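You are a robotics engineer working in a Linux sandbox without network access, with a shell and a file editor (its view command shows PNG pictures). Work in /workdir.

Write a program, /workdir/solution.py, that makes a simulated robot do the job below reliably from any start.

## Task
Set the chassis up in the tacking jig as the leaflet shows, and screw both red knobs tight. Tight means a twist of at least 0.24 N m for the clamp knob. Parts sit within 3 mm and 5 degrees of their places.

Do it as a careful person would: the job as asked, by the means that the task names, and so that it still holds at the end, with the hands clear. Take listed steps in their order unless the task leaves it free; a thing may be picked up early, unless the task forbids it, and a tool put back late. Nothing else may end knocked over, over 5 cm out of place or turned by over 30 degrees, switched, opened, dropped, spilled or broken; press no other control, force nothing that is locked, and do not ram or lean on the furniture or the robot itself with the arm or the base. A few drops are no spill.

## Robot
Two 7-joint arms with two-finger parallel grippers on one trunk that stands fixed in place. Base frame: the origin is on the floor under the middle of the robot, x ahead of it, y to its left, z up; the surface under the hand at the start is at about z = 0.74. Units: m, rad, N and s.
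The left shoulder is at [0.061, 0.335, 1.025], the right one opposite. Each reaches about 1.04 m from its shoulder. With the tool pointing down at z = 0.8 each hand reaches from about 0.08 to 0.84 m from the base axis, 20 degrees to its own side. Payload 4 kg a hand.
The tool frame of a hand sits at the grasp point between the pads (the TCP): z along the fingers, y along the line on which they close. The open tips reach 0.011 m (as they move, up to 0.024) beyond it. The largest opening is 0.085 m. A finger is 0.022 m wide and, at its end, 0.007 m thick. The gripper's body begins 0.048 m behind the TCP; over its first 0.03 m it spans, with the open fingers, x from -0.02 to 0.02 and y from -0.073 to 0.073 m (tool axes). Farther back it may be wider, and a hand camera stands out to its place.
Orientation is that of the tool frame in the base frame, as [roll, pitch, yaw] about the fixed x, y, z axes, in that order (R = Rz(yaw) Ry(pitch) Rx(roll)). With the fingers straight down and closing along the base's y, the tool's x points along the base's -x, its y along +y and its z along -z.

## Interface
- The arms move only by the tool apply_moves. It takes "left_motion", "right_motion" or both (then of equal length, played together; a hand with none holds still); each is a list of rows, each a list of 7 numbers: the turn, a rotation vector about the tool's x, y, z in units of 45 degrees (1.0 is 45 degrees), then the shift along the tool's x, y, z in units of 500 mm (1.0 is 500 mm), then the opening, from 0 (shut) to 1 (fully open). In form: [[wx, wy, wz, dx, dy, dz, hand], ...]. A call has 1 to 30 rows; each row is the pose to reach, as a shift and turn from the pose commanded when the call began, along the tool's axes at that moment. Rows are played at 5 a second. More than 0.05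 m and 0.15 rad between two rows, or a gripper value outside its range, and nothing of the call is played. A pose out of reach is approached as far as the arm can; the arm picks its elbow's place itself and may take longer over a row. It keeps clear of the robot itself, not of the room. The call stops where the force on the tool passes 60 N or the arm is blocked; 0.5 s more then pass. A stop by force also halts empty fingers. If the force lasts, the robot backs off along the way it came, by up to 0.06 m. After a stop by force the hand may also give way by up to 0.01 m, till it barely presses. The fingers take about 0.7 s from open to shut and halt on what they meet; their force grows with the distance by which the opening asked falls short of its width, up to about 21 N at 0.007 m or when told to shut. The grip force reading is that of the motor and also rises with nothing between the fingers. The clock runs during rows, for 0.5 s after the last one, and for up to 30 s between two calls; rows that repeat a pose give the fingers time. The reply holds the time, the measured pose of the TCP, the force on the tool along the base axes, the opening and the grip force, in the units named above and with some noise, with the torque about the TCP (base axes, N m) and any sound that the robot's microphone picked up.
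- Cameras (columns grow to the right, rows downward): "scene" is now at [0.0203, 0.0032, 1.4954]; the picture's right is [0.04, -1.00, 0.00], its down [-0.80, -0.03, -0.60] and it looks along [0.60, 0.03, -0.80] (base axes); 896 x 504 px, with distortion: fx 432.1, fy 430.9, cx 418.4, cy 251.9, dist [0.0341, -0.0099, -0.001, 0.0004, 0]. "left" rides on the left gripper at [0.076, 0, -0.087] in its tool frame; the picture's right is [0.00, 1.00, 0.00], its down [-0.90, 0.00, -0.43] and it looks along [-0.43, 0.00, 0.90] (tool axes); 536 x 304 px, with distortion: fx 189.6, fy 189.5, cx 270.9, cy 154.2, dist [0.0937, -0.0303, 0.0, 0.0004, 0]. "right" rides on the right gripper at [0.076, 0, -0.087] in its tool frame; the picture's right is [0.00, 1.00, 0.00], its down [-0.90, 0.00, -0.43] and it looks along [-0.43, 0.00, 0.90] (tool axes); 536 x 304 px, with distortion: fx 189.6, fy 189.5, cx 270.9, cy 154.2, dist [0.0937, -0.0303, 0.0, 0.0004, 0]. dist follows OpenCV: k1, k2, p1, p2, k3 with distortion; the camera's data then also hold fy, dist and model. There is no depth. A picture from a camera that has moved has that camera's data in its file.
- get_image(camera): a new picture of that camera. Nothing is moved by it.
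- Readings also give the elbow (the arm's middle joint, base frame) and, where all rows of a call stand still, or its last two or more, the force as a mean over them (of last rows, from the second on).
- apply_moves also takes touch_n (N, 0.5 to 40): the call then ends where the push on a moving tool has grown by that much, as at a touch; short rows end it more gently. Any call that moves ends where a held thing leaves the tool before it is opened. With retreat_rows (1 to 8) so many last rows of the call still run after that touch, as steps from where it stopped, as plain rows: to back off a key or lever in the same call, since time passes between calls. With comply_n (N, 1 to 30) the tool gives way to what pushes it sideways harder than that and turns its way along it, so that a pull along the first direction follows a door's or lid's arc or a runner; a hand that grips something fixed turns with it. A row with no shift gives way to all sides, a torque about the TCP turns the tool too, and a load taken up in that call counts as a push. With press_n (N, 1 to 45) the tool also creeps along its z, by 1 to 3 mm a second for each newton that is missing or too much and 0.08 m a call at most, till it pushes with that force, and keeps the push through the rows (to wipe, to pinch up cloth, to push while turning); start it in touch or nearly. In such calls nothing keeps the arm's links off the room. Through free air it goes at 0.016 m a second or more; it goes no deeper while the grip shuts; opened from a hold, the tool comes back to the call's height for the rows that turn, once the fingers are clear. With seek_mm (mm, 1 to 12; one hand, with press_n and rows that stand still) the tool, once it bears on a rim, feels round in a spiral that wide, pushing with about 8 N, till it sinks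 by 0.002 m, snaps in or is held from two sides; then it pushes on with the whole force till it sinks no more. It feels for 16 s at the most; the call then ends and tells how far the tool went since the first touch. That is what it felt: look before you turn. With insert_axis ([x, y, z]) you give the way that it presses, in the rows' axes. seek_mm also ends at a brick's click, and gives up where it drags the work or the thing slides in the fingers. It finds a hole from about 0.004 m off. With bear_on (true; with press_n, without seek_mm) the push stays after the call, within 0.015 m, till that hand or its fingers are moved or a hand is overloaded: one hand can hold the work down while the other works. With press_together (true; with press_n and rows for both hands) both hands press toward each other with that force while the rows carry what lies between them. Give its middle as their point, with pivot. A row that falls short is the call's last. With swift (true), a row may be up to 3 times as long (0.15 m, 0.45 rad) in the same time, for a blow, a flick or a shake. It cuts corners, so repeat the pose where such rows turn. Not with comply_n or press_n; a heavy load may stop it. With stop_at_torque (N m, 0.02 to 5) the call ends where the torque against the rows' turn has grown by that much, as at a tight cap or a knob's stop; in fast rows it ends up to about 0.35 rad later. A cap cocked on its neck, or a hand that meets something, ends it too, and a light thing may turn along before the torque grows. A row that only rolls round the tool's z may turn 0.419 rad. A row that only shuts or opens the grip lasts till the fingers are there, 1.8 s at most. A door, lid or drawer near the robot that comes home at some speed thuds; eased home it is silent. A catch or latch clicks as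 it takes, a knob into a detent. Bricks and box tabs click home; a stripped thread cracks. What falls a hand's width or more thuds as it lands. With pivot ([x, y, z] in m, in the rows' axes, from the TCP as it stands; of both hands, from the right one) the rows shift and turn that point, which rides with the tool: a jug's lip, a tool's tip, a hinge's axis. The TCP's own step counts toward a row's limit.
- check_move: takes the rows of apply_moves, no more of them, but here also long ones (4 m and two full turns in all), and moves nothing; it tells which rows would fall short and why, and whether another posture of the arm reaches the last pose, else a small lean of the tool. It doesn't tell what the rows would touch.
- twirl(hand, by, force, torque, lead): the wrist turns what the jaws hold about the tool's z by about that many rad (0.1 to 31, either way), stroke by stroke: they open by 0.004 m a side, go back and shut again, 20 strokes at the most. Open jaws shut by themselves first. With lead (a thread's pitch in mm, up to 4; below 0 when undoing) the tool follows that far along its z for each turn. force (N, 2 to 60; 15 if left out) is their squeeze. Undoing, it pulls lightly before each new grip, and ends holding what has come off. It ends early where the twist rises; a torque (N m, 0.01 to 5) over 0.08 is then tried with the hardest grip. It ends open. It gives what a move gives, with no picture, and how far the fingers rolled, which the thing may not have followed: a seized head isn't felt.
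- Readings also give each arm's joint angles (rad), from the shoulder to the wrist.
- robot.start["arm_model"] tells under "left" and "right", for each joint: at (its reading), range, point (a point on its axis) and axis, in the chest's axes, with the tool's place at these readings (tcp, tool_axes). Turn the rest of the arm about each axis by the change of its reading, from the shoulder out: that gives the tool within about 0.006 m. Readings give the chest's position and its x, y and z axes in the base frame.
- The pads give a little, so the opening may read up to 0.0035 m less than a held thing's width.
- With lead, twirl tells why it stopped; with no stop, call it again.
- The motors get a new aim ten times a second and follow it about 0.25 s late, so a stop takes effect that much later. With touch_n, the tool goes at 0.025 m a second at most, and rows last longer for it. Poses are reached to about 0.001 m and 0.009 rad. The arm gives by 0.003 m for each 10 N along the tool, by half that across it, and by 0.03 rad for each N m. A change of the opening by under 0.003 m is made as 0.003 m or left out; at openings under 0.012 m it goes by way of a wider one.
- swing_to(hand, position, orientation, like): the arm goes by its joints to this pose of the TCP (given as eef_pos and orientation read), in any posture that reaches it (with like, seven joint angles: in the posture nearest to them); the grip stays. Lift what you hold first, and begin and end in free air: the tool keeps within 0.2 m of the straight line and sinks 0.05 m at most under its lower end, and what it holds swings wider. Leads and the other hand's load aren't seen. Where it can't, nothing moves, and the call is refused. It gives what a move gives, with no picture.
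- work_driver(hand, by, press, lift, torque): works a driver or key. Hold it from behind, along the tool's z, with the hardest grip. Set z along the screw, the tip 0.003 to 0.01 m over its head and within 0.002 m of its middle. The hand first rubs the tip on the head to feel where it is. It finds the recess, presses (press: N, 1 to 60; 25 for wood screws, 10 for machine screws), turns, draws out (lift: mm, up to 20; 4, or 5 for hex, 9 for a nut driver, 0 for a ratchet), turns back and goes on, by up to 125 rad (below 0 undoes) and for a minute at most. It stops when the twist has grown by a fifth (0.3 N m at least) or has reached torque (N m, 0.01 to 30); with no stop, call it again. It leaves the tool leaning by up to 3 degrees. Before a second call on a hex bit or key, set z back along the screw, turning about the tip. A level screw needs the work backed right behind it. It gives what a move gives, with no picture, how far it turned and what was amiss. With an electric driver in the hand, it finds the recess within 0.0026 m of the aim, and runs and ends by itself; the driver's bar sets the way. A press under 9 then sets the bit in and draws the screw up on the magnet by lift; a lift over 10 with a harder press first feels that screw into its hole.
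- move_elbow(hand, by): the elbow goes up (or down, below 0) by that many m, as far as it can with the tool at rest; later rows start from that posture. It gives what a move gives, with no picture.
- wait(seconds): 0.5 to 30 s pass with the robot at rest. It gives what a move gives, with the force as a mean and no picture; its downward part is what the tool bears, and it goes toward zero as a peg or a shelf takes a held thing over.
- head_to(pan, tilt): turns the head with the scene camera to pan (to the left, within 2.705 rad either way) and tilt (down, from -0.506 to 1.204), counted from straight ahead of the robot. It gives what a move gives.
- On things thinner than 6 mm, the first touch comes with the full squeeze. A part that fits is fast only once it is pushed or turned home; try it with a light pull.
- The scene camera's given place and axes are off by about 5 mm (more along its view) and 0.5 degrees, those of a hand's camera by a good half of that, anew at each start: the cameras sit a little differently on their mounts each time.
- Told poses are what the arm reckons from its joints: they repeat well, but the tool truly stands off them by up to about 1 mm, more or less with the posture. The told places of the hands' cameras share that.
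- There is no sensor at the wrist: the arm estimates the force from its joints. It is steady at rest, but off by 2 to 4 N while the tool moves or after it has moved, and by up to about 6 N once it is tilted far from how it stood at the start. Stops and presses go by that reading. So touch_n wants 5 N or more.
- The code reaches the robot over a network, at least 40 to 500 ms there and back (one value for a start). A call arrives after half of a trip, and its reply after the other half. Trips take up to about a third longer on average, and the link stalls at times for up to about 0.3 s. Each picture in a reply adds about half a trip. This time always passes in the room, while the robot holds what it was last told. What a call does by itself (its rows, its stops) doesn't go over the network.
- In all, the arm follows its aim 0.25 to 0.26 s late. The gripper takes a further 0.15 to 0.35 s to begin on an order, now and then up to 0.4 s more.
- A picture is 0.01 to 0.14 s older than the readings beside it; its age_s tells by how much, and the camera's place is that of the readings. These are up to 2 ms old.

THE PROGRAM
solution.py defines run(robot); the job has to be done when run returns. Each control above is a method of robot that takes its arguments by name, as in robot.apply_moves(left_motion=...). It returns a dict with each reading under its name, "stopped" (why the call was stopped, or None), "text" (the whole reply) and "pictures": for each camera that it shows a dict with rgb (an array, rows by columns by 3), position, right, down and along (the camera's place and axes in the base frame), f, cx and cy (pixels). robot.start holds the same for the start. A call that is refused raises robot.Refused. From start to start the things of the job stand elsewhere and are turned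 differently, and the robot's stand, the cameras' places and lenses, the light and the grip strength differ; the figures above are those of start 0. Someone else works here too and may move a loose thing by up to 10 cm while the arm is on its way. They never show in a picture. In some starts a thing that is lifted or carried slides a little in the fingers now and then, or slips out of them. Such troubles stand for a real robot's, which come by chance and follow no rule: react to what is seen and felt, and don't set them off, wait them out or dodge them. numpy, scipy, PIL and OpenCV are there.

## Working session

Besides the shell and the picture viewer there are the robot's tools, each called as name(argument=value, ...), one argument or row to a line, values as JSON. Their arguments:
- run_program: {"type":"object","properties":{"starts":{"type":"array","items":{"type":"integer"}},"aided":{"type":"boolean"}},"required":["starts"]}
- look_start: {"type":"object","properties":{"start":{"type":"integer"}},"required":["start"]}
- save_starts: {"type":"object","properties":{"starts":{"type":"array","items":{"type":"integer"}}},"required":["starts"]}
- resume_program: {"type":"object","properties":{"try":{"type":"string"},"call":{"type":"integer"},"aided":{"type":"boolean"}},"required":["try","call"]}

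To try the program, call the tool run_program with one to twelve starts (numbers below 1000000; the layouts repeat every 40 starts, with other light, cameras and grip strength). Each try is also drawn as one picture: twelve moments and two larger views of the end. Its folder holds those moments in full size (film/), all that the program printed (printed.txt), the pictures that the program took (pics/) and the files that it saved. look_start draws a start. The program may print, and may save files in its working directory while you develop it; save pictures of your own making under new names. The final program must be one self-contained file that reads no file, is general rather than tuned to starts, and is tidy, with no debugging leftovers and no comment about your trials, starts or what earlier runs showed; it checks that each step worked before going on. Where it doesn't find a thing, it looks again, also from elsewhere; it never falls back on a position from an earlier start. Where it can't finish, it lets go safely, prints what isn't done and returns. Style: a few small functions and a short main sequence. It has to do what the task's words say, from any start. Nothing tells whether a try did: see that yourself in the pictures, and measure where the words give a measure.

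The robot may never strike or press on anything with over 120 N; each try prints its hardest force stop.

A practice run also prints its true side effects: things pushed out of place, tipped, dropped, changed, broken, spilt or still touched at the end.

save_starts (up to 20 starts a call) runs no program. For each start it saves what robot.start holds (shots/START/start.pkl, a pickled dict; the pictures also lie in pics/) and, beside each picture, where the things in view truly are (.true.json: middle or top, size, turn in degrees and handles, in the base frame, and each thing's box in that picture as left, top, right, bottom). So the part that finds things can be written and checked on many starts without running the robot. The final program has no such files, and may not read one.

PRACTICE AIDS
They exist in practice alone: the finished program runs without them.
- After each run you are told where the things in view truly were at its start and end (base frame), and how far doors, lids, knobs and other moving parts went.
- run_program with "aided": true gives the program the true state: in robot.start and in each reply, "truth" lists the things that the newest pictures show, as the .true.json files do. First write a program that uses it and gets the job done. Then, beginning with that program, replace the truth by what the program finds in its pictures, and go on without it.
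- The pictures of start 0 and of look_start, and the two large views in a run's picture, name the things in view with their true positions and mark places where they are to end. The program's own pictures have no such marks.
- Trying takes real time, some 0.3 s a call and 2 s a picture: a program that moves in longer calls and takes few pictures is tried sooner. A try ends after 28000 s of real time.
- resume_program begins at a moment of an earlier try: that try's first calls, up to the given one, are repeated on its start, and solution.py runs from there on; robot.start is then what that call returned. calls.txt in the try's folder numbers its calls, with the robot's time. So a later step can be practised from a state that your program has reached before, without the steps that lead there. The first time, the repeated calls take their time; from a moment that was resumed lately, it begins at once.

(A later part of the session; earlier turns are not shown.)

```bash
cd /workdir/dev; cat p4_find.py p5_plan.py
```

```text
# ---------------------------------------------------------------- finding the things

def calibrate(views, jig):
    """Fits the mount that these views of one camera share, together with the jig's pose."""
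    mount = views[0].mount

    def placed(x, view):
        mount[:] = x[4:]
        return shifted(jig, x[:3]) @ flat(0, 0, 0, x[3])

    x, share = fit(views, lambda x, view: visible_edges('jig', placed(x, view), view), placed, np.zeros(10),
                   np.array([8 * MM, 8 * MM, 0.3 * MM, 2 * DEG] + [3 * MM] * 3 + [0.4 * DEG] * 3), (9, 7, 5, 3, 2, 2, 2))
    return placed(x, None), share


MATERIAL = {'bar': 'copper', 'strap': 'blue', 'knob': 'red', 'boss': 'brass', 'post': 'black', 'pin': 'steel', 'washer': 'steel'}
TABLE = 0.74


class Thing:
    def __init__(self, kind, T):
        self.kind, self.T, self.placed = kind, T, False

    @property
    def middle(self):
        return apply(self.T, SHAPES[self.kind].middle)

    @property
    def cloud(self):
        return apply(self.T, SHAPES[self.kind].cloud)


def cells(points, size):
    return (points[..., :2] - BENCH[0, 0]) / size


def height_map(things):
    """The height of the topmost thing over each square millimetre of the bench."""
    heights = np.full(np.multiply(BENCH.shape[:2], round(CELL / MM)), TABLE, np.float32)
    skins = [apply(thing.T, skin) for thing in things for skin in SHAPES[thing.kind].skins]
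    for skin in sorted(skins, key=lambda points: points[:, 2].max()):
        hull = cv2.convexHull((cells(skin, MM)[:, ::-1] * 16).round().astype(np.int32))
        cv2.fillConvexPoly(heights, hull, float(skin[:, 2].max()), shift=4)
    return heights


def widened(heights, margin):
    return cv2.dilate(heights, cv2.getStructuringElement(cv2.MORPH_ELLIPSE, (2 * round(margin / MM) + 1,) * 2))


def height_at(heights, points):
    index = np.clip(cells(points, MM).round().astype(int), 0, np.subtract(heights.shape, 1))
    return heights[index[..., 0], index[..., 1]]


def colour_maps(views, z, screens=()):
    """How much the level z looks like each material, averaged over the views that the screens leave free."""
    total, count, points = dict.fromkeys(views[0].colours, 0), 0.2, level(z)
    for view in views:
        uv = view.project(points)
        weight = sample(view.clear, uv) * np.minimum(0.36 / np.linalg.norm(points - view.eye, axis=2), 1) ** 3
        for screen in screens:
            corners = apply(screen.T, SHAPES[screen.kind].cloud) - view.eye
            shadow = view.eye + corners * np.clip((z - view.eye[2]) / np.minimum(corners[:, 2:], -1e-3), 1, 10)
            cv2.fillConvexPoly(weight, cv2.convexHull(cells(shadow, CELL)[:, ::-1].round().astype(np.int32)), 0)
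        total = {name: total[name] + weight * sample(view.colours[name], uv) for name in total}
        count = count + weight
    return {name: total[name] / count for name in total}


def likely_spots(kind, maps, allowed, count):
    """The allowed places where the material of this kind is densest, or stands out most from what is around."""
    blur = max(0.3 * SHAPES[kind].radius, 4 * MM) / CELL
    near_by, around = (np.array([cv2.GaussianBlur(colours[MATERIAL[kind]], (0, 0), b) for colours in maps]) for b in (blur, 4 * blur))
    spots = []
    for density in (near_by.max(0), (near_by - 0.8 * around).max(0)):
        peaks = allowed & (density == cv2.dilate(density, np.ones((9, 9)))) & (density > 0.04)
        spots += [spot for spot in BENCH[peaks][np.argsort(-density[peaks])[:count]]
                  if all(np.linalg.norm(spot - other) > 0.007 for other in spots)]
    return spots


def resting_poses(kind):
    """The ways in which a thing can rest over the origin of a level floor."""
    shape = SHAPES[kind]
    turns = {'bar': range(0, 180, 6), 'strap': range(0, 360, 8)}.get(kind, [0])
    axes = [turn(yaw * DEG * Z) for yaw in turns]
    if kind in ('pin', 'boss', 'post'):
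        axes += [turn(yaw * DEG * Z) @ turn(90 * DEG * Y) for yaw in range(0, 180 if kind == 'boss' else 360, 15)]
    return [pose(-R @ shape.middle * (1, 1, 0) - Z * (shape.cloud @ R[2]).min(), R) for R in axes]


def likeness(kind, T, views, others, shifts=np.zeros((1, 3))):
    """How well edges and colour in the views agree with a thing at T plus each of the shifts."""
    total, count = np.zeros(len(shifts)), 10.0
    for view in views:
        edges = carried(T, visible_edges(kind, T, view, others))
        if len(edges) < 4:
            continue
        uv = view.project(edges[:, :3])
        along = unit(view.project(edges[:, :3] + 1e-4 * edges[:, 3:6]) - uv) @ (1, 1j)
        moved = (view.project(edges[:, :3].mean(0) + shifts) - view.project(edges[:, :3].mean(0)))[:, None]
        sharp = -(sample(view.directions, uv + moved) @ (1, 1j) * along.conj() ** 2).real
        inside = view.project(edges[:, :3] + 2.5 * MM * edges[:, 6:9] * np.where(edges[:, 9:] < 0, 1, -1))
        total += (0.7 * sharp + 0.3 * sample(view.colours[MATERIAL[kind]], inside + moved)).sum(1)
        count += len(edges)
    return total / count


def best_views(views, point, count):
    return sorted((view for view in views if view.shows(point)[0]), key=lambda view: np.linalg.norm(view.eye - point))[:count]


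def near(things, point, distance):
    return [thing for thing in things if np.linalg.norm((thing.middle - point)[:2]) < distance + SHAPES[thing.kind].radius]


def apart(kind, A, B):
    """The farthest that any point of a thing moves between two poses."""
    return np.linalg.norm(apply(A, SHAPES[kind].cloud) - apply(B, SHAPES[kind].cloud), axis=1).max()


def settle(kind, T, views, others):
    """Fits a thing as resting level, or as clearly tilted where that agrees better with the views."""
    T, share = fit_pose(kind, T, views, (3, 3, 0.3, 0, 0, 8), (3, 2, 2), others)
    tilted, better = fit_pose(kind, T, views, (3, 3, 3, 10, 10, 8), (4, 3, 2, 2), others)
    return tilted if better > share + 0.1 and len(views) > 1 and apart(kind, T, tilted) > 2.5 * MM else T


def recognise(kind, spot, views, things, heights):
    """The best pose for a thing of this kind close to the spot, with its likeness."""
    span = 0.5 * SHAPES[kind].radius + 8 * MM
    grid = np.stack(np.meshgrid(np.arange(-span, span, 1.5 * MM), np.arange(-12, 13, 1.5) * MM, 0), -1).reshape(-1, 3)
    floors = np.unique(height_at(heights, np.append(spot, 0) + grid).round(3))[:3]
    point = np.append(spot, floors[0] + 8 * MM)
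    views, others = best_views(views, point, 5), near(things, point, 0.05)
    found = []
    for rest in resting_poses(kind):
        T = shifted(rest, [*spot, floors[0]])
        shifts = np.vstack([apply(flat(0, 0, floor - floors[0], np.arctan2(-T[0, 1], T[1, 1])), grid) for floor in floors])
        score = likeness(kind, T, views, [], shifts)
        found.append((score.max(), shifted(T, shifts[score.argmax()])))
    fits = [settle(kind, T, views, others) for _, T in sorted(found, key=lambda f: -f[0])[:2]]
    return max(((likeness(kind, T, views, others)[0], T) for T in fits), key=lambda f: f[0])


# ---------------------------------------------------------------- planning grips

# Width between the pads, the plane midway between them, and the patch that they can touch: half length, foot, top (mm).
GRIPS = {'bar': (16, 0, 54, 0, 12), 'strap': (25, 0, 40, 0, 10), 'channel': (2, 49, 19, 14, 40),
         'wall': (2, 0, 47, 0, 38), 'divider': (2, 0, 47, 0, 38), 'spine': (2, 0, 70, 0, 38),
         'pin': (16, 0, 0, 12, 20), 'boss': (16, 0, 0, 0, 16), 'post': (18, 0, 0, 12, 60),
         'washer': (23, 0, 0, 0, 4), 'knob': (32, 0, 0, 8, 20)}
ROUND = ('pin', 'boss', 'post', 'washer', 'knob')
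MOVABLE = ('bar', 'strap', 'pin', 'boss', 'post', 'knob', 'channel')
PLATES = ('wall', 'divider', 'spine')
Plan = collections.namedtuple('Plan', 'arm start opening cost pick place', defaults=[None])


@functools.cache
def symmetries(kind):
    """The turns that leave a part looking the same."""
    yaws = range(0, 360, 15) if kind in ROUND else [0] if kind == 'strap' else [0, 180]
    turns = [flat(0, 0, 0, yaw * DEG) for yaw in yaws]
    if kind in ('bar', 'strap', 'boss', 'washer'):
        turns += [T @ pose(Z * SHAPES[kind].height, turn(np.pi * X)) for T in turns]
    return np.array(turns)


@functools.cache
def grips(kind):
    """Tool poses in the part's frame that hold it, each with a cost for a small or lopsided hold."""
    width, plane, half, foot, top = np.array(GRIPS[kind]) * MM
    patch = np.stack(np.meshgrid(np.arange(-half, half + 1e-6, 2 * MM), plane, np.arange(foot + MM / 2, top, MM)), -1).reshape(-1, 3)
    ample = (10 if half else 1) * min(top - foot, 0.024) / MM
    steps = int((half + 0.01) / (4 * MM))
    tips = np.stack(np.meshgrid(np.arange(-steps, steps + 1) * 4 * MM, plane,
                                np.arange(max(foot - 0.0045, top - 0.028), top + 0.008, (1 if top - foot < 0.02 else 3) * MM)), -1).reshape(-1, 3)
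    poses, costs, most = [], [], 135 if kind in ROUND else 60
    for side in [0] if kind in ROUND else [0, np.pi]:
        for pitch in [-4, 4, *np.arange(-most, most + 1, 7.5)]:
            R = tool_axes(side, Y * pitch * DEG)
            on_pad = (patch - tips[:, None]) @ R
            touched = (abs(on_pad[..., 0]) < 0.01) & (abs(on_pad[..., 2] + 0.019) < 0.018)
            count = np.maximum(touched.sum(1), 1)
            lopsided, off_pad = (touched * patch[:, 0]).sum(1) / count, (touched * on_pad[..., 0]).sum(1) / count
            cost = 2 * np.maximum(1 - count / ample, 0) ** 2 + (lopsided / 0.04) ** 2 + 0.4 * (off_pad / 0.008) ** 2 + 2 * (top - tips[:, 2])
            good = count > 0.24 * ample
            poses += [pose(tip - R[:, 2] * tip_length(width), R) for tip in tips[good]]
            costs += list(cost[good])
    return np.array(poses), np.array(costs)


class Room:
    """Tells where a hand has room to come down on a part; the tighter the margins, the higher the cost."""

    def __init__(self, others, part):
        around, with_part = height_map(others), height_map(others + [part])
        self.maps = [(widened(around, pads * MM), widened(with_part, rest * MM), cost)
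                     for pads, rest, cost in ((1, 1, 4), (2, 5, 0.7), (4, 9, 0))]

    def tips_free(self, poses, width):
        tips = np.array([[x, y * (width / 2 + 3 * MM), tip_length(width)] for x in (-0.011, 0.011) for y in (-1, 1)])
        return above(self.maps[0][0], poses, tips, MM)

    def cost(self, poses, width, opening):
        pads, rest = gripper(round(opening / MM))
        pads = pads.cloud + Z * (tip_length(width) - tip_length(opening))
        costs, free = np.full(len(poses), np.inf), np.ones(len(poses), bool)
        for for_pads, for_rest, cost in self.maps:
            free[free] = above(for_pads, poses[free], pads, MM) & above(for_rest, poses[free], rest.cloud, 4 * MM)
            costs[free] = cost
        return costs


def above(heights, poses, cloud, gap):
    points = cloud @ np.swapaxes(poses[..., :3, :3], -1, -2) + poses[..., None, :3, 3]
    return (points[..., 2] > height_at(heights, points) + gap).all(-1)


def strain(arm, poses, easy_lean, rise):
    """A cost for leaning, rolling and stretching at tool poses; infinite where they or the way up are out of reach."""
    lean, camera_low = np.arccos(np.clip(-poses[..., 2, 2], -1, 1)), np.maximum(-poses[..., 2, 0], 0)
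    reach, _, roll = arm.posture(poses)
    raised = poses.copy()
    raised[..., 2, 3] += rise
    cost = (lean / easy_lean) ** 2 + camera_low ** 2 + 0.04 * roll ** 2 + 0.3 * ramp(reach, 0.70, REACH)
    return np.where(arm.reaches(poses) & arm.reaches(raised) & (lean < 61 * DEG), cost, np.inf)


def swings(part):
    """The pose of a part, then poses into which closing fingers swing it; each with the width to span and a cost."""
    width, _, _, foot, top = np.array(GRIPS[part.kind]) * MM
    yield part.T, width, 0
    if part.kind == 'spine':
        for roll in (2, -2, 4, -4, 6, -6):
            yield part.T @ pose(R=turn(roll * DEG * X)), width + 0.004, (roll / 5) ** 2
    elif part.kind in ('bar', 'strap') or (part.kind in ROUND and abs(part.T[2, 2]) < 0.5):
        pivot = apply(part.T, Z * (foot + top) / 2)
        for yaw in np.array([15, -15, 30, -30, 45, -45]) * DEG:
            yield flat(*pivot, yaw) @ pose(-pivot) @ part.T, (width + 0.026 * abs(np.sin(yaw))) / np.cos(yaw), 2 + 4 * yaw ** 2


def reach_costs(arm, tools, room, width, easy_lean, rise):
    free, costs = tools[..., 2, 2] < -0.48, np.full(tools.shape[:2], np.inf)
    free[free] = room.tips_free(tools[free], width)
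    costs[free] = strain(arm, tools[free], easy_lean, rise)
    return costs


def cheapest_grip(costs, ends, width, opening, limit):
    """The grip under the cost limit that leaves the hand room at both ends, as (cost, pick, place), or None."""
    bound, best = costs + sum(strains.min(1) for _, _, strains in ends), None
    for k in np.argsort(bound)[:3000]:
        if bound[k] >= limit - 0.02:
            break
        total, chosen = costs[k], []
        for tools, room, strains in ends:
            usable = np.isfinite(strains[k])
            options = strains[k][usable] + room.cost(tools[k][usable], width, opening)
            total += options.min()
            chosen.append(tools[k][usable][options.argmin()])
            if total >= limit:
                break
        else:
            limit, best = total, (total, *chosen)
    return best


def release_height(kind, entry):
    """How far above its target a part leaves the fingers, or a knob meets its stud."""
    return entry if kind == 'knob' and entry else 0.003 if kind in ('boss', 'washer') else 0


def plan_transfer(arms, part, others, target=None, entry=None):
    """The easiest way for an arm to take the part, and to set it at the target if there is one; None if there is no way.

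    A seat in the jig has an entry height, a place on the table has none.
    """
    kind, width, floor = part.kind, GRIPS[part.kind][0] * MM, height_map(others)
    poses, costs = grips(kind)
    if kind == 'knob' and entry:
        on_axis = abs(poses[:, 0, 3] + (poses[:, 2, 3] - 0.014) * poses[:, 0, 2]) < MM
        costs = np.where(on_axis & (poses[:, 2, 2] < -np.cos(8 * DEG)), costs + (poses[:, 0, 2] / 0.07) ** 2, np.inf)
    at_target = {arm: [] for arm in arms}
    if target is not None:
        easy_lean, way_in = (30 * DEG, entry - release_height(kind, entry) + 0.006) if entry else (45 * DEG, 0.02)
        target = shifted(target, Z * release_height(kind, entry))
        places, room = target @ symmetries(kind) @ poses[:, None], Room(others, Thing(kind, target))
        at_target = {arm: [(places, room, reach_costs(arm, places, room, width, easy_lean, way_in))] for arm in arms}
    best, room = None, Room(others, part)
    for start, span, extra in swings(part):
        if extra >= 2 and kind not in ROUND:
            costs = np.where(abs(poses[:, 0, 3] + tip_length(width) * poses[:, 0, 2]) < 0.013, costs, np.inf)
        if (best and extra >= best.cost) or (extra >= 2 and not above(floor, start, SHAPES[kind].cloud, -3 * MM)):
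            continue
        picks = start @ symmetries(kind) @ poses[:, None]
        for arm in arms:
            ends = [(picks, room, reach_costs(arm, picks, room, width, 45 * DEG, 0.025))] + at_target[arm]
            for opening, tight in ((max(span + 0.011, 0.014), 0), (max(span + 0.006, 0.012), 0.5)):
                found = cheapest_grip(costs + extra + tight, ends, width, opening, best.cost if best else np.inf)
                if found:
                    best = Plan(arm, start, opening, *found)
    return best


def cost_of(plan):
    return plan.cost if plan else 99
```

```bash
cd /workdir/dev; cat p6_move.py p7_survey.py p9_debug.py
```

```text
# ---------------------------------------------------------------- getting about

class Cell:
    """The robot and what it knows of the bench."""

    def __init__(self, robot):
        self.robot, self.arms = robot, [Arm(robot, 'left'), Arm(robot, 'right')]
        self.things, self.jig, self.empty_spots = [], None, []
        self.sweeps, self.rack_pulled = 0, False

    def besides(self, part):
        return [thing for thing in self.things if thing is not part]

    def every(self, *kinds):
        return [thing for thing in self.things if thing.kind in kinds]

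    def loose(self, *kinds):
        return [thing for thing in self.every(*kinds or GRIPS) if not thing.placed]


def bulk(arm):
    """Points on the hand and its load, in the tool frame."""
    clouds = [shape.cloud for gap in {arm.gap, max(arm.gap, arm.opening)} for shape in gripper(round(gap / MM))]
    return np.vstack(clouds + ([apply(arm.hold, SHAPES[arm.load.kind].cloud)] if arm.load else []))


def route(cell, arm, T):
    """Rows that go up, across and down to T, no higher than the things on the bench require."""
    heights, cloud = widened(height_map(cell.besides(arm.load)), 0.011), bulk(arm)
    far = np.linalg.norm((T - arm.aim)[:2, 3]) > 0.15
    if far:
        heights = np.maximum(heights, TABLE + 0.065)
    for z in np.arange(max(arm.aim[2, 3], T[2, 3]), 1.2, 0.012):
        A, B = (arm.drawn_in(shifted(P, Z * (z - P[2, 3]))) for P in (arm.aim, T))
        out = ((A + B)[:3, 3] / 2 - arm.shoulder) * (1, 1, 0)
        ways = [arm.between(A, B)]
        for P in (A, B):
            via = pose(arm.shoulder * (1, 1, 0) + 0.52 * unit(out) + z * Z, tool_axes(heading_and_lean(P[:3, :3])[0]))
            ways.append(arm.between(A, via) + arm.between(via, B))
        lead = min(0.13, arm.elbow_lead(A), arm.elbow_lead(B)) - 0.015
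        for way in ways[:1 if np.linalg.norm(A - B) < 0.2 and z < 1.0 else 3]:
            poses = np.array([A] + way)
            if (arm.reaches(poses[1:], 12 * DEG).all() and arm.elbow_lead(poses).min() > lead and
                    above(heights, poses, cloud, 0.012).all()):
                return arm.between(arm.aim, A, 0.025) + [A] + way + [B] + arm.between(B, T, 0.025)
    raise Trouble('no free way for the arm')


def travel(cell, arm, T):
    for other in cell.arms:
        if other is not arm and not other.parked:
            park(cell, other)
    arm.parked = False
    drive(arm, route(cell, arm, T))


def drive(arm, path):
    """Plays a path, lets the arm settle, and makes sure that it has arrived."""
    def miss():
        return np.linalg.norm((arm.T - path[-1])[:3, 3])

    stopped = arm.play(path + path[-1:] * 2)
    if not stopped and miss() > 0.002:
        log('redrive', arm.side, (arm.T - path[-1])[:3, 3] * 1000, arm.joints)  #DBG
        stopped = arm.move(path[-1], 0.01)
    if stopped or miss() > 0.006:
        log('drive', arm.side, arm.T[:3, 3] * 1000, path[-1][:3, 3] * 1000, arm.joints, stopped, said(arm))  #DBG
        raise Trouble(f'the {arm.side} arm did not get through: {stopped or "out of reach"}')


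def park(cell, arm):
    """Takes an arm to the side, and back into an easy posture if it has drifted out of it."""
    stopped = arm.play(route(cell, arm, arm.home))
    if stopped:
        raise Trouble(f'the {arm.side} arm did not get to the side: {stopped}')
    if abs(arm.joints - EASY_POSTURE).max() > 0.7:
        log('swing', arm.side, arm.joints)  #DBG
        arm.swing_home()
    arm.parked = True


def facing_axes(arm, point):
    """Tool axes with which the arm looks at a point with ease."""
    out = (point - arm.shoulder) * (1, 1, 0)
    lean = np.clip((np.linalg.norm(out) - 0.62) / WRIST_TO_TCP, 0.2, 0.8)
    return tool_axes(np.arctan2(out[1], out[0]), lean * np.cross(unit(out), Z))


def nearer_arm(cell, point):
    return min(cell.arms, key=lambda arm: np.linalg.norm(point - arm.shoulder))


def close_views(cell, arm, point, R, distance=0.075):
    """Two views of a point with the tool axes R: one from aside, and then one along the fingers."""
    heights, cloud, views = widened(height_map(cell.besides(arm.load)), 0.008), bulk(arm), []
    for offsets in ([(-0.04, 0.055, -0.02), (-0.04, -0.055, -0.02), (0, 0.055, -0.03), (0, -0.055, -0.03)], [(0, 0, 0)]):
        options = [arm.drawn_in(pose(point + R @ (offset - Z * (distance + more)) + Z * more, R))
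                   for more in np.arange(0, 0.16, 0.01) for offset in offsets]
        T = next((T for T in options if arm.reaches(T, 8 * DEG) and above(heights, T, cloud, 0.008)), None)
        if T is not None:
            travel(cell, arm, T)
            views.append(arm.look())
    return views


# ---------------------------------------------------------------- surveying

IN_RACK = [('wall', flat(-0.02, 0.057, 0.008)), ('wall', flat(-0.02, 0.019, 0.008)), ('divider', flat(-0.02, -0.019, 0.008)),
           ('divider', flat(-0.02, -0.057, 0.008)), ('spine', flat(0.064, 0, 0.008, np.pi / 2))]
ON_BLOCK = np.array([(0.026, -0.025, 0), (0.078, -0.025, 0)])


def find_jig(cell):
    """Finds the jig in the first pictures, and sets each hand's camera right by it."""
    pictures = cell.robot.start['pictures']
    views = [View(pictures['scene'])] + [View(pictures[arm.side], tool=arm.T) for arm in cell.arms]
    for arm in cell.arms:
        park(cell, arm)
    views.append(View(cell.robot.get_image(camera='scene')['pictures']['scene']))
    rough = search_bench(SHAPES['jig'].marks, views, TABLE + 0.02, range(-120, -59, 2))[1]
    found = []
    for arm in cell.arms:
        views = []
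        for heading, ahead, aside in ((95, 15, 0), (50, 20, 20), (-10, 20, 0), (-60, 10, -15), (-115, 20, 0)):
            out = unit((rough[:3, 3] - arm.shoulder) * (1, 1, 0))
            R = tool_axes(arm.sign * heading * DEG, (ahead * np.cross(out, Z) + aside * arm.sign * out) * DEG)
            T = pose(rough[:3, 3] - 0.17 * R[:, 2], R)
            travel(cell, arm, arm.drawn_in(shifted(T, Z * max(0.91 - T[2, 3], 0))))
            views.append(arm.look())
        T, share = calibrate(views, search_bench(SHAPES['jig'].marks, views, TABLE + 0.02, range(-120, -59, 2))[1])
        log('cal', arm.side, T[:3, 3] * 1000, yaw_of(T) / DEG, share, arm.mount * 1000)  #DBG
        if share < 0.6:
            raise Trouble('the jig was not found')
        found.append(T)
    cell.jig = flat(*(found[0] + found[1])[:3, 3] / 2, yaw_of(found[0] + found[1]))
    cell.things.append(Thing('jig', cell.jig))


def sweep(cell):
    """Views of the whole bench from both hands, high enough to clear anything on it, and each time from other places."""
    views, rows = [], ((-0.22, 12), (-0.09, 18), (0.03, 25), (0.14, 38))
    shift = np.array([(0, 0, 0), (0.06, -0.05, 0), (-0.06, -0.02, 0)][cell.sweeps % 3])
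    cell.sweeps += 1
    for arm, columns in zip(cell.arms, ((-0.08, -0.32), (0.18, 0.42))):
        arm.opening = WIDE
        for right, order in zip(columns, (1, -1)):
            for ahead, lean in rows[::order]:
                T = pose(apply(cell.jig, shift + (right, ahead, 0.17)), tool_axes(0, -Y * lean * DEG))
                travel(cell, arm, arm.drawn_in(T))
                views.append(arm.look())
    return views


def find_large(cell, kind, views, yaws, allowed, extra=()):
    if cell.every(kind):
        return
    score, T = search_bench(np.vstack([SHAPES[kind].marks, *extra]), views, TABLE, yaws, allowed)
    if kind in ('rack', 'block', 'channel'):
        T = fit_pose(kind, T, best_views(views, T[:3, 3], 5), (4, 4, 0, 0, 0, 2))[0]
    log('large', kind, round(score, 2), T[:2, 3], round(yaw_of(T) / DEG))  #DBG
    if score > (0.15 if kind in ('leaflet', 'bin') else 0.33):
        cell.things.append(Thing(kind, T))


def find_plates(cell, rack, views):
    for kind in PLATES:
        cell.things = [thing for thing in cell.things if thing not in cell.loose(kind)]
        slots = [rack @ T for name, T in IN_RACK if name == kind]
        fits = sorted((fit_pose(kind, T, views, (2, 2, 0, 0, 0, 1), (3, 2, 2)) for T in slots), key=lambda f: -f[1])
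        log('plate', kind, [round(float(f[1]), 2) for f in fits])  #DBG
        cell.things += [Thing(kind, T) for T, share in fits[:len(slots) - len(cell.every(kind))] if share > 0.35]


def credible(cell, kind, finds, heights):
    """The distinct parts among (likeness, pose) finds, as (trust, likeness, part), the most trusted first.

    Few parts lie on their side, none is buried in another thing, and a hand may have found nothing there before.
    """
    rated, kept = [], cell.every(kind)
    for score, T in finds:
        part = Thing(kind, T)
        missed = any(np.linalg.norm(part.middle - spot) < 0.01 for spot in cell.empty_spots)
        if score > 0.3 and np.mean(part.cloud[:, 2] > height_at(heights, part.cloud) - MM) > 0.4:
            rated.append((score - 0.1 * (abs(T[2, 2]) < 0.5) - 0.2 * missed, score, part))
    for trust, score, part in sorted(rated, key=lambda find: -find[0]):
        if all(np.linalg.norm(part.middle - other.middle) > 0.015 for other in kept):
            kept.append(part)
            yield trust, score, part


def find_small(cell, kind, views, spots):
    """Adds the missing parts of a kind from among the spots; looks closely where the views leave doubt."""
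    heights, missing = height_map(cell.things), 2 - len(cell.every(kind))
    found = list(credible(cell, kind, [recognise(kind, spot, views, cell.things, heights) for spot in spots], heights))
    log('small', kind, *[f'{s:.2f} {p.middle} {tilt_of(p.T) / DEG:.0f};' for s, _, p in found[:3]])  #DBG
    trusts = [trust for trust, _, _ in found] + [0] * 3
    if trusts[missing - 1] < max(0.6, trusts[missing] + 0.12):
        finds = []
        for trust, score, part in found[:missing + 2]:
            if trust < 0.7:
                arm = nearer_arm(cell, part.middle)
                close = close_views(cell, arm, part.middle, facing_axes(arm, part.middle), 0.11)
                score, part.T = recognise(kind, part.middle[:2], close, cell.things, heights)
            finds.append((score, part.T))
        found = list(credible(cell, kind, finds, heights))
        log('  close', kind, *[f'{s:.2f} {p.middle} {tilt_of(p.T) / DEG:.0f};' for s, _, p in found])  #DBG
    cell.things += [part for _, score, part in found if score > 0.42][:missing]


def find_missing(cell, views):
    """Adds what the views show of the things that are not yet known."""
    right, ahead, _ = np.moveaxis(apply(inverse(cell.jig), level(TABLE)), -1, 0)
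    bench = (abs(right - 0.03) < 0.62) & (-0.37 < ahead) & (ahead < 0.41)

    def bare(things, margin):
        return bench & (height_at(widened(height_map(things), margin), BENCH) < TABLE + MM)

    blue = cv2.GaussianBlur(colour_maps(views, TABLE + 0.04)['blue'], (0, 0), 12)
    plates = [carried(T, SHAPES[kind].marks[::3]) for kind, T in IN_RACK if not cell.every(kind)]
    find_large(cell, 'leaflet', views, range(-110, -69, 2), bench & (0.12 < ahead) & (ahead < 0.3))
    find_large(cell, 'bin', views, range(-120, -59, 3), bench * ramp(blue, 0.2, 0.8))
    find_large(cell, 'rack', views, range(0, 360, 3), bare(cell.things, 0.03), plates)
    find_large(cell, 'block', views, range(0, 360, 3), bare(cell.things, 0.03))
    find_large(cell, 'channel', views, range(0, 180, 3), bare(cell.things, 0.03))
    for rack in cell.every('rack'):
        find_plates(cell, rack.T, best_views(views, rack.middle, 4))
    screens = cell.every('leaflet', 'bin')
    maps = [colour_maps(views, TABLE + z, screens) for z in (0.01, 0.028, 0.05)]
    for kind in MATERIAL:
        if len(cell.every(kind)) < 2:
            spots = likely_spots(kind, maps, bare(screens, 0.006), 10 if MATERIAL[kind] == 'steel' else 5)
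            spots += [spot for block in cell.every('block') if kind == 'washer' for spot in apply(block.T, ON_BLOCK)[:, :2]]
            find_small(cell, kind, views, spots)


def survey(cell):
    """Looks over the bench and finds anew everything that is not yet in its place."""
    views = sweep(cell)
    cell.things = [thing for thing in cell.things if thing.placed or thing.kind == 'jig']
    find_missing(cell, views)
    if len(cell.every(*GRIPS)) < sum(len(places) for _, places, _ in STEPS):
        find_missing(cell, views + sweep(cell))


import pickle, time, os, traceback  #DBG
np.set_printoptions(precision=2, suppress=True, linewidth=200)  #DBG
KEPT, LOOKS, STATE = [], [], {'truth': None, 'calls': 0}  #DBG
def log(*a):  #DBG
    with open('log.txt', 'a') as f: print(f'[{len(LOOKS)}]', *[round(float(x), 4) if isinstance(x, (float, np.floating)) else x for x in a], file=f)  #DBG
def keep(view, kind, T, tag): KEPT.append((getattr(view, 'index', -1), kind, T.copy(), tag))  #DBG
def delta(kind, T, T0, axes=np.eye(3)): return f'{(Thing(kind, T).middle - Thing(kind, T0).middle) @ axes * 1000}{(turn_of(T[:3, :3] @ T0[:3, :3].T) @ axes / DEG).round(1)}'  #DBG
def said(arm): return ' / '.join(l for l in arm.reply['text'].split('\n') if l and not l.startswith(('left_', 'right_', 'time', 'chest', 'head')))[:400]  #DBG
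def true(part):  #DBG
    c = [t for t in STATE['truth'] or [] if part.kind in t['name'] and (part.kind != 'pin' or 'locating' in t['name'])]  #DBG
    if not c: return ''  #DBG
    t = min(c, key=lambda t: np.linalg.norm(t['centre'] - part.middle))  #DBG
    return f"TRUE {((t['centre'] - part.middle) * 1000).round(1)} t{t.get('tilt')}"  #DBG
def start_log(cell):  #DBG
    STATE['t0'] = time.time(); plain = Arm.look; shot = cell.robot.get_image  #DBG
    def get_image(**k):  #DBG
        r = shot(**k); t = r.get('truth'); STATE['truth'] = t['things'] if isinstance(t, dict) else t; return r  #DBG
    cell.robot.get_image = get_image  #DBG
    def look(arm):  #DBG
        v = plain(arm); v.index = len(LOOKS)  #DBG
        LOOKS.append(dict(rgb=v.rgb.astype(np.uint8), told=v.told, focal=v.focal, centre=v.centre, dist=v.dist, mount=arm.mount, tool=v.tool, gap=v.gap, side=arm.side, hold=arm.hold, load=arm.load and arm.load.kind, truth=STATE['truth'], things=[(t.kind, t.T, t.placed) for t in cell.things], reply={k: x for k, x in arm.reply.items() if k.startswith(arm.side) or k == 'time'}))  #DBG
        return v  #DBG
    Arm.look = look  #DBG
def end_log(cell):  #DBG
    pickle.dump((LOOKS, KEPT, cell.jig), open('looks.pkl', 'wb')); log('END', round(time.time() - STATE['t0']), 'cpu', round(time.process_time()))  #DBG
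    print('placed', sum(t.placed for t in cell.things), 'jig', cell.jig is not None and cell.jig[:2, 3] * 1000)  #DBG
```

```bash
cd /workdir/dev; cat p8_work.py
```

```text
# ---------------------------------------------------------------- handling parts

def seats(right, ahead, height, yaw=0):
    return [flat(s * right * MM, s * ahead * MM, height * MM, (yaw + 90 - 90 * s) * DEG) for s in ((-1, 1) if right else (1,))]


# The leaflet's steps: the part, its seats on the jig, and how far above its seat it first meets the others.
STEPS = [('bar', seats(72, 0, -4, 90), 0.004), ('pin', seats(48, 24, -12), 0.012), ('channel', seats(0, 0, 8), 0.024),
         ('boss', seats(48, 24, 10), 0.022), ('wall', seats(72, 0, 10, 90), 0.038), ('divider', seats(24, 0, 10, 90), 0.038),
         ('spine', seats(0, 0, 10), 0.038), ('post', seats(134, 0, -12), 0.012), ('strap', seats(105, 0, 48), 0.032),
         ('washer', seats(104, 0, 58), 0.022), ('knob', seats(104, 0, 62), 0.018)]
TOUCH, PITCH, TORQUE = 7, 1.25, 0.33


def look_again(cell, part, plan):
    """Finds the part closely from where the hand will come down on it."""
    arm, others = plan.arm, cell.besides(part)
    arm.opening = max(plan.opening, 0.04)
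    views = close_views(cell, arm, part.middle, plan.pick[:3, :3], 0.075 if part.kind in MATERIAL else 0.11)
    if part.kind in MATERIAL:
        score, T = recognise(part.kind, part.middle[:2], views, others, height_map(others))
    else:
        T, score = fit_pose(part.kind, part.T, views, (3, 3, 0.3, 0, 0, 2), (5, 3, 2, 2), near(others, part.middle, 0.05))
    log('again', part.kind, round(score, 2), (Thing(part.kind, T).middle - part.middle) * 1000, 'tilt', round(tilt_of(T) / DEG), len(views), true(Thing(part.kind, T)))  #DBG
    views and keep(views[-1], part.kind, T, 'again')  #DBG
    if score < 0.42:
        cell.empty_spots.append(part.middle)
        raise Trouble(f'the {part.kind} is no longer where it was')
    part.T = T


def rise(arm, by, step=0.01):
    drive(arm, arm.between(arm.aim, shifted(arm.aim, Z * by), step))


def take(cell, part, plan):
    """Comes down on the part and closes the fingers on it."""
    arm, width = plan.arm, GRIPS[part.kind][0] * MM
    arm.opening = plan.opening
    depth = part.cloud[:, 2].max() - apply(plan.pick, gripper(round(arm.opening / MM))[0].cloud)[:, 2].min()
    travel(cell, arm, arm.drawn_in(shifted(plan.pick, Z * (depth + 0.008))))
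    stopped = arm.move(plan.pick, 0.005, touch_n=TOUCH)
    log('down', (arm.T[:3, 3] - plan.pick[:3, 3]) * 1000, stopped)  #DBG
    if arm.T[2, 3] < plan.pick[2, 3] + 0.002:
        arm.grip(0)
    log('gap', arm.gap, arm.force)  #DBG
    if not max(width - 0.004, 0.001) < arm.gap < width + 0.0025:
        cell.empty_spots.append(part.middle)
        let_go(arm, plan.opening)
        raise Trouble(f'the fingers did not get hold of the {part.kind}')
    hold = inverse(arm.T) @ plan.start
    arm.load, arm.hold = part, shifted(hold, Y * ((inverse(plan.pick) @ plan.start)[1, 3] - hold[1, 3]))


def let_go(arm, opening):
    arm.load = None
    arm.grip(opening)
    rise(arm, 0.03)


def check_hold(arm, view):
    """Measures how the load sits in the fingers: about as it was gripped, or slid."""
    kind, axes = arm.load.kind, arm.T[:3, :3]

    def best(changes, spread, reaches):
        fits = [fit_pose(kind, arm.T @ change @ arm.hold, [view], spread, reaches, axes=axes) for change in changes]
        return max(fits, key=lambda found: found[1])

    if kind == 'channel':
        firm, share = best([pose(R=turn(droop * DEG * X)) for droop in (0, -1, 1, -2, 2)], (0.7, 0.7, 0.7, 0.7, 0.7, 0.5), (3, 2, 2))
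    else:
        firm, share = best([pose(y * MM * Y) for y in (0, -0.7, 0.7)], (0.3, 0.7, 0, 0, 0, 0.5), (3, 2, 2))
    slides = [pose(-drop * MM * axes[2], turn(pitch * DEG * Y)) for drop in (0, 5) for pitch in (0, -7, 7)]
    slid, better = best(slides if share < 0.75 else slides[:1], (3, 0.7, 3, 0.5, 4, 0.7), (8, 6, 4, 3, 2, 2))
    log('hold', round(share, 2), delta(kind, firm, arm.T @ arm.hold, axes), '|', round(better, 2), delta(kind, slid, arm.T @ arm.hold, axes), arm.gap, true(Thing(kind, slid if better > share + 0.2 else firm)), 'SLID' * int(better > share + 0.2))  #DBG
    arm.hold = inverse(arm.T) @ (slid if better > share + 0.2 else firm)
    keep(view, kind, arm.T @ arm.hold, 'hold')  #DBG


def line_up(cell, arm, target, entry):
    """Brings the load just over its way in; gives the target as this arm sees it there."""
    jig, views = cell.jig, []
    for height in (entry + 0.03, entry + 0.006):
        T = arm.drawn_in(shifted(jig @ inverse(cell.jig) @ target, Z * height) @ inverse(arm.hold))
        drive(arm, arm.between(arm.aim, T, 0.01)) if views else travel(cell, arm, T)
        views.append(arm.look())
        check_hold(arm, views[-1])
        hiding = [thing for thing in cell.things if thing.placed] + [Thing(arm.load.kind, arm.T @ arm.hold)]
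        jig, share = fit_pose('jig', cell.jig, views, (2, 2, 0.7, 0.1, 0.1, 0.3), (5, 3, 2, 2), hiding)
        log('jig', round(share, 2), (jig @ inverse(cell.jig) @ target - target)[:3, 3] * 1000, (yaw_of(jig) - yaw_of(cell.jig)) / DEG)  #DBG
    return jig @ inverse(cell.jig) @ target


def lower(arm, target, start):
    """Lowers the load from `start` above the target until it touches; gives how far above the target it then is."""
    T = target @ inverse(arm.hold)
    drive(arm, arm.between(arm.aim, arm.drawn_in(shifted(T, Z * start)), 0.005))
    stopped = arm.move(shifted(T, -Z * 2.5 * MM), 0.003, touch_n=TOUCH)
    log('lower', (arm.T @ arm.hold - target)[:3, 3] * 1000, turn_of(arm.T[:3, :3] @ T[:3, :3].T) / DEG, arm.force, bool(stopped))  #DBG
    return arm.T[2, 3] - T[2, 3]


def feel_in(arm, target):
    arm.play([arm.aim] * 3, press_n=10, seek_mm=3, insert_axis=(-arm.aim[2, :3]).tolist())
    log('seek', (arm.T @ arm.hold - target)[:3, 3] * 1000, arm.force, arm.reply['stopped'], said(arm))  #DBG
    return (arm.T @ arm.hold - target)[2, 3]


def insert(cell, arm, target, entry):
    """Brings the load to its seat and lowers it home, feeling for the way in where it sticks."""
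    kind = arm.load.kind
    home = -4 * MM if kind == 'knob' else min(entry / 2, 4.5 * MM)
    for _ in range(3):
        aim = line_up(cell, arm, target, entry)
        # A bar goes in with its held end first and is then drawn against that end of the pocket.
        draw = aim[:3, 0] * np.sign(inverse(arm.hold)[0, 3]) * (kind == 'bar')
        aim = shifted(aim, -1.5 * MM * draw)
        short = lower(arm, aim, entry + 0.003)
        if short > min(home, 2 * MM):
            short = feel_in(arm, aim)
        if short < home:
            if kind == 'bar':
                arm.move(shifted(arm.aim, 4.5 * MM * draw + 1.5 * MM * Z * (short < -1.5 * MM)), 0.001, touch_n=10)
                log('draw', (arm.T @ arm.hold - aim)[:3, 3] * 1000, arm.force, bool(arm.reply['stopped']))  #DBG
            return
        rise(arm, entry + 0.01 - short, 0.005)
    raise Trouble(f'the {kind} did not go into its seat')


def set_down(cell, arm, target):
    travel(cell, arm, arm.drawn_in(shifted(target, Z * 0.025) @ inverse(arm.hold)))
    check_hold(arm, arm.look())
    if lower(arm, target, 0.01) > 3 * MM and arm.load.kind in PLATES:
        feel_in(arm, target)


def screw_tight(arm):
    """Turns the knob in the fingers down its stud until the twist has risen to the torque."""
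    arm.load = None
    for _ in range(5):
        stopped = arm.call('twirl', arm.aim, hand=arm.side, by=31, lead=PITCH, torque=TORQUE)
        log('twirl', arm.T[:3, 3] * 1000, arm.joints[6], arm.gap, stopped, said(arm))  #DBG
        if stopped and 'torque asked' in stopped:
            return
    raise Trouble('the knob does not get tight')


def check_seat(cell, arm, part):
    """Looks whether a part that has been let go is in its seat; if not, it counts as loose again."""
    kind, seat = part.kind, part.T
    others = [thing for thing in cell.besides(part) if thing.placed or thing.kind == 'jig']
    enough = 0.62 if kind in PLATES else 0.5
    arm.opening = max(arm.opening, 0.04)
    for axes in (arm.aim[:3, :3], turn(50 * DEG * arm.sign * Z) @ facing_axes(arm, part.middle)):
        views = close_views(cell, arm, part.middle, axes, 0.09)
        firm, share = fit_pose(kind, seat, views, (0.7, 0.7, 0.5, 0.5, 0.5, 0.5), (3, 2, 2), others)
        free, better = fit_pose(kind, seat, views, (3, 3, 3, 4, 4, 4), (6, 4, 3, 2, 2), others)
        log('SEAT', kind, round(share, 2), delta(kind, firm, seat), '|', round(better, 2), delta(kind, free, seat), true(part))  #DBG
        views and keep(views[-1], kind, free, 'seat')  #DBG
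        if share > max(enough, better - 0.2) and np.linalg.norm((firm - seat)[:3, 3]) < 3 * MM:
            return
    part.T, part.placed = free, False
    log('UNSEATED', kind)  #DBG
    if better < enough:
        raise Trouble(f'the {kind} is not in its seat')


def transfer(cell, part, plan, target, entry=None):
    """Takes the part to a target on the table or, with an entry height, to its seat in the jig."""
    look_again(cell, part, plan)
    plan = plan_transfer([plan.arm], part, cell.besides(part), target, entry)
    if plan is None:
        return
    arm, aim = plan.arm, plan.place @ inverse(plan.pick) @ plan.start
    log('PLAN', part.kind, arm.side, round(plan.cost, 2), 'lean', np.arcsin([plan.pick[2, 0], plan.place[2, 0]]) / DEG, 'head', round(yaw_of(plan.pick) / DEG), round(yaw_of(plan.place) / DEG), (inverse(plan.start) @ plan.pick)[:3, 3] * 1000, 'swing', round(np.linalg.norm(turn_of(plan.start[:3, :3].T @ part.T[:3, :3])) / DEG), 'from', part.middle, 'to', target[:3, 3], 'seat' if entry else 'stop', arm.reply['time'])  #DBG
    take(cell, part, plan)
    try:
        rise(arm, 0.02, 0.005)
        insert(cell, arm, aim, entry - release_height(part.kind, entry)) if entry else set_down(cell, arm, aim)
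        if entry and part.kind == 'knob':
            screw_tight(arm)
        part.T, part.placed = target, bool(entry)
    except Trouble:
        if arm.load:
            set_down(cell, arm, plan.start)
        raise
    finally:
        let_go(arm, plan.opening)
    if entry:
        check_seat(cell, arm, part)


def pull_rack(cell):
    """Draws the rack a little closer, by one of its middle plates, if the spine plate stands far beyond reach."""
    if cell.rack_pulled or not cell.every('rack') or not cell.loose('spine'):
        return
    rack, spine = cell.every('rack')[0], cell.loose('spine')[0]
    arm, T = nearer_arm(cell, spine.middle), pose(spine.middle + 0.03 * Z, tool_axes(0))
    beyond = (arm.drawn_in(T) - T)[:3, 3]
    by = unit(beyond) * min(np.linalg.norm(beyond) - 0.005, 0.038)
    handle = min(cell.loose(*PLATES), key=lambda plate: np.linalg.norm(plate.middle - rack.middle))
    plan = np.linalg.norm(beyond) > 0.02 and plan_transfer([arm], handle, cell.besides(handle))
    if plan:
        look_again(cell, handle, plan)
        plan = plan_transfer([arm], handle, cell.besides(handle))
    if plan:
        take(cell, handle, plan)
        cell.rack_pulled, before = True, arm.T
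        arm.move(shifted(arm.aim, by), 0.004, touch_n=20)
        log('pull', by * 1000, (arm.T - before)[:3, 3] * 1000, arm.force)  #DBG
        for thing in [rack] + cell.loose(*PLATES):
            thing.T = shifted(thing.T, (arm.T - before)[:3, 3] * (1, 1, 0))
        let_go(arm, plan.opening)


# ---------------------------------------------------------------- choosing the next move

def free_spots(cell, part):
    """Bare places on the table that both arms reach, the handiest first."""
    bare = height_at(height_map(cell.things), BENCH) < TABLE + MM
    room = cv2.distanceTransform(bare.astype(np.uint8), cv2.DIST_L2, 5) * CELL - SHAPES[part.kind].radius
    cost = np.linalg.norm(BENCH - (0.46, 0), axis=2) + 4 * np.maximum(0.055 - room, 0) + (BENCH[..., 0] < cell.jig[0, 3] - 0.29) + (room < 0.015)
    for _ in range(3):
        spot = BENCH[np.unravel_index(cost.argmin(), cost.shape)]
        cost[np.linalg.norm(BENCH - spot, axis=2) < 0.08] = np.inf
        yield spot


def find_stopover(cell, part, goal=None, entry=None):
    """A plan that brings the part to a free place from which it can go on to the goal: (cost from there, plan, place)."""
    others = cell.besides(part)
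    if not plan_transfer(cell.arms, part, others):
        return None
    yaws = np.arange(0, 360 if part.kind in ('strap', 'pin', 'post') else 180, 45) * DEG
    upright = [flat(0, 0, 0, yaw) for yaw in (yaws[:1] if part.kind in ROUND else yaws)]
    lying = [flat(0, 0, 0, yaw) @ pose(R=part.T[:3, :3]) for yaw in yaws if part.kind in ROUND and abs(part.T[2, 2]) < 0.5]
    for rests in (upright, lying):
        for spot in free_spots(cell, part):
            options = []
            for rest in rests:
                resting = Thing(part.kind, rest)
                stop = shifted(rest, [*(spot - resting.middle[:2]), TABLE - resting.cloud[:, 2].min()])
                first = plan_transfer(cell.arms, part, others, stop)
                second = first and plan_transfer(cell.arms, Thing(part.kind, stop), others, goal, entry)
                if first and (second or rests is lying):
                    onward = second.cost if second else 9
                    options.append((first.cost + onward, (onward, first, stop)))
            if options:
                return min(options, key=lambda option: option[0])[1]


def put_aside(cell, parts):
    """Moves the first of these parts that a hand can get at to a free place."""
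    for part in parts:
        stopover = find_stopover(cell, part)
        if stopover:
            return transfer(cell, part, *stopover[1:])
    raise Trouble('a part is out of reach or has too little room around it')


def riders(cell, base):
    """The loose parts that lie on this thing."""
    covered = widened(height_map([base]), 0.005)
    return [part for part in cell.loose() if height_at(covered, part.middle) > TABLE + MM and
            part.cloud[:, 2].min() > base.cloud[:, 2].min()]


def crowding(cell, part):
    """The loose parts that leave the hand too little room to take this one, the nearest first."""
    others = cell.besides(part)
    close = [other for other in near(cell.loose(*MOVABLE), part.middle, 0.12) if other is not part]
    close.sort(key=lambda other: np.linalg.norm(other.middle - part.middle))
    limit = cost_of(plan_transfer(cell.arms, part, others)) - 2
    for groups in ([[other] for other in close], [close]):
        for group in groups:
            if limit > 0 and cost_of(plan_transfer(cell.arms, part, [thing for thing in others if thing not in group])) < limit:
                return group
    return []


def hemmed_in(cell):
    """The loose parts that will be hard to get at once the parts before them are in the jig."""
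    fixed, built = [thing for thing in cell.things if thing not in cell.loose()], []
    for kind, goal, _ in open_seats(cell):
        for part in near(cell.loose(kind), cell.jig[:3, 3], 0.22) if kind in MOVABLE else ():
            if cost_of(plan_transfer(cell.arms, part, fixed + built)) > cost_of(plan_transfer(cell.arms, part, fixed)) + 1.5:
                yield part
        built.append(Thing(kind, goal))


def advance(cell, kind, goal, entry):
    """Does the next thing that brings a part of this kind to the goal."""
    if not cell.loose(kind):
        raise Trouble(f'no {kind} was found')
    part = min(cell.loose(kind), key=lambda part: np.linalg.norm(part.middle - goal[:3, 3]))
    in_the_way = [other for other in riders(cell, cell.things[0]) + riders(cell, part) if other is not part]
    if in_the_way:
        return put_aside(cell, in_the_way)
    plan = plan_transfer(cell.arms, part, cell.besides(part), goal, entry)
    stopover = kind not in PLATES and cost_of(plan) > 2 and find_stopover(cell, part, goal, entry)
    if stopover and stopover[0] < cost_of(plan) - 1:
        plan, goal, entry = *stopover[1:], None
    in_the_way = cost_of(plan) > 3 and crowding(cell, part)
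    if in_the_way or not plan:
        return put_aside(cell, in_the_way)
    transfer(cell, part, plan, goal, entry)


def open_seats(cell):
    """The seats that are still empty, in the leaflet's order."""
    jig = np.eye(4) if cell.jig is None else cell.jig
    return [(kind, jig @ seat, entry) for kind, places, entry in STEPS
            for seat in places[sum(thing.placed for thing in cell.every(kind)):]]


def assemble(cell):
    for part in dict.fromkeys(hemmed_in(cell)):
        put_aside(cell, riders(cell, part) + [part] + crowding(cell, part))
    for kind, goal, entry in open_seats(cell):
        if kind == 'wall':
            pull_rack(cell)
        left = len(open_seats(cell))
        for _ in range(8):
            advance(cell, kind, goal, entry)
            if len(open_seats(cell)) < left:
                break
        else:
            raise Trouble(f'the {kind} did not get to its seat')


def work(cell):
    """Assembles the parts; after a trouble it looks over the bench again, for as long as that gets it further."""
    to_do = []
    while not to_do or (to_do[-1] and to_do.count(to_do[-1]) < 5):
        try:
            if cell.jig is None:
                find_jig(cell)
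            survey(cell)
            assemble(cell)
        except Trouble as trouble:
            print(f'Looking again: {trouble}')
            log('TROUBLE', trouble, cell.arms[0].reply['time'], cell.arms[1].reply['time'])  #DBG
        except Exception:  #DBG
            log('CRASH', traceback.format_exc()); print('CRASH'); break  #DBG
        to_do.append(len(open_seats(cell)))


def run(robot):
    cell = Cell(robot)
    start_log(cell)  #DBG
    for arm in cell.arms:
        with contextlib.suppress(Trouble):
            arm.swing_home()
    work(cell)
    for arm in cell.arms:
        with contextlib.suppress(Trouble):
            park(cell, arm)
    left = [kind for kind, _, _ in open_seats(cell)]
    print(f'Not in place: {", ".join(left)}' if left else 'The chassis is set up and both knobs are tight.')
    end_log(cell)  #DBG
```

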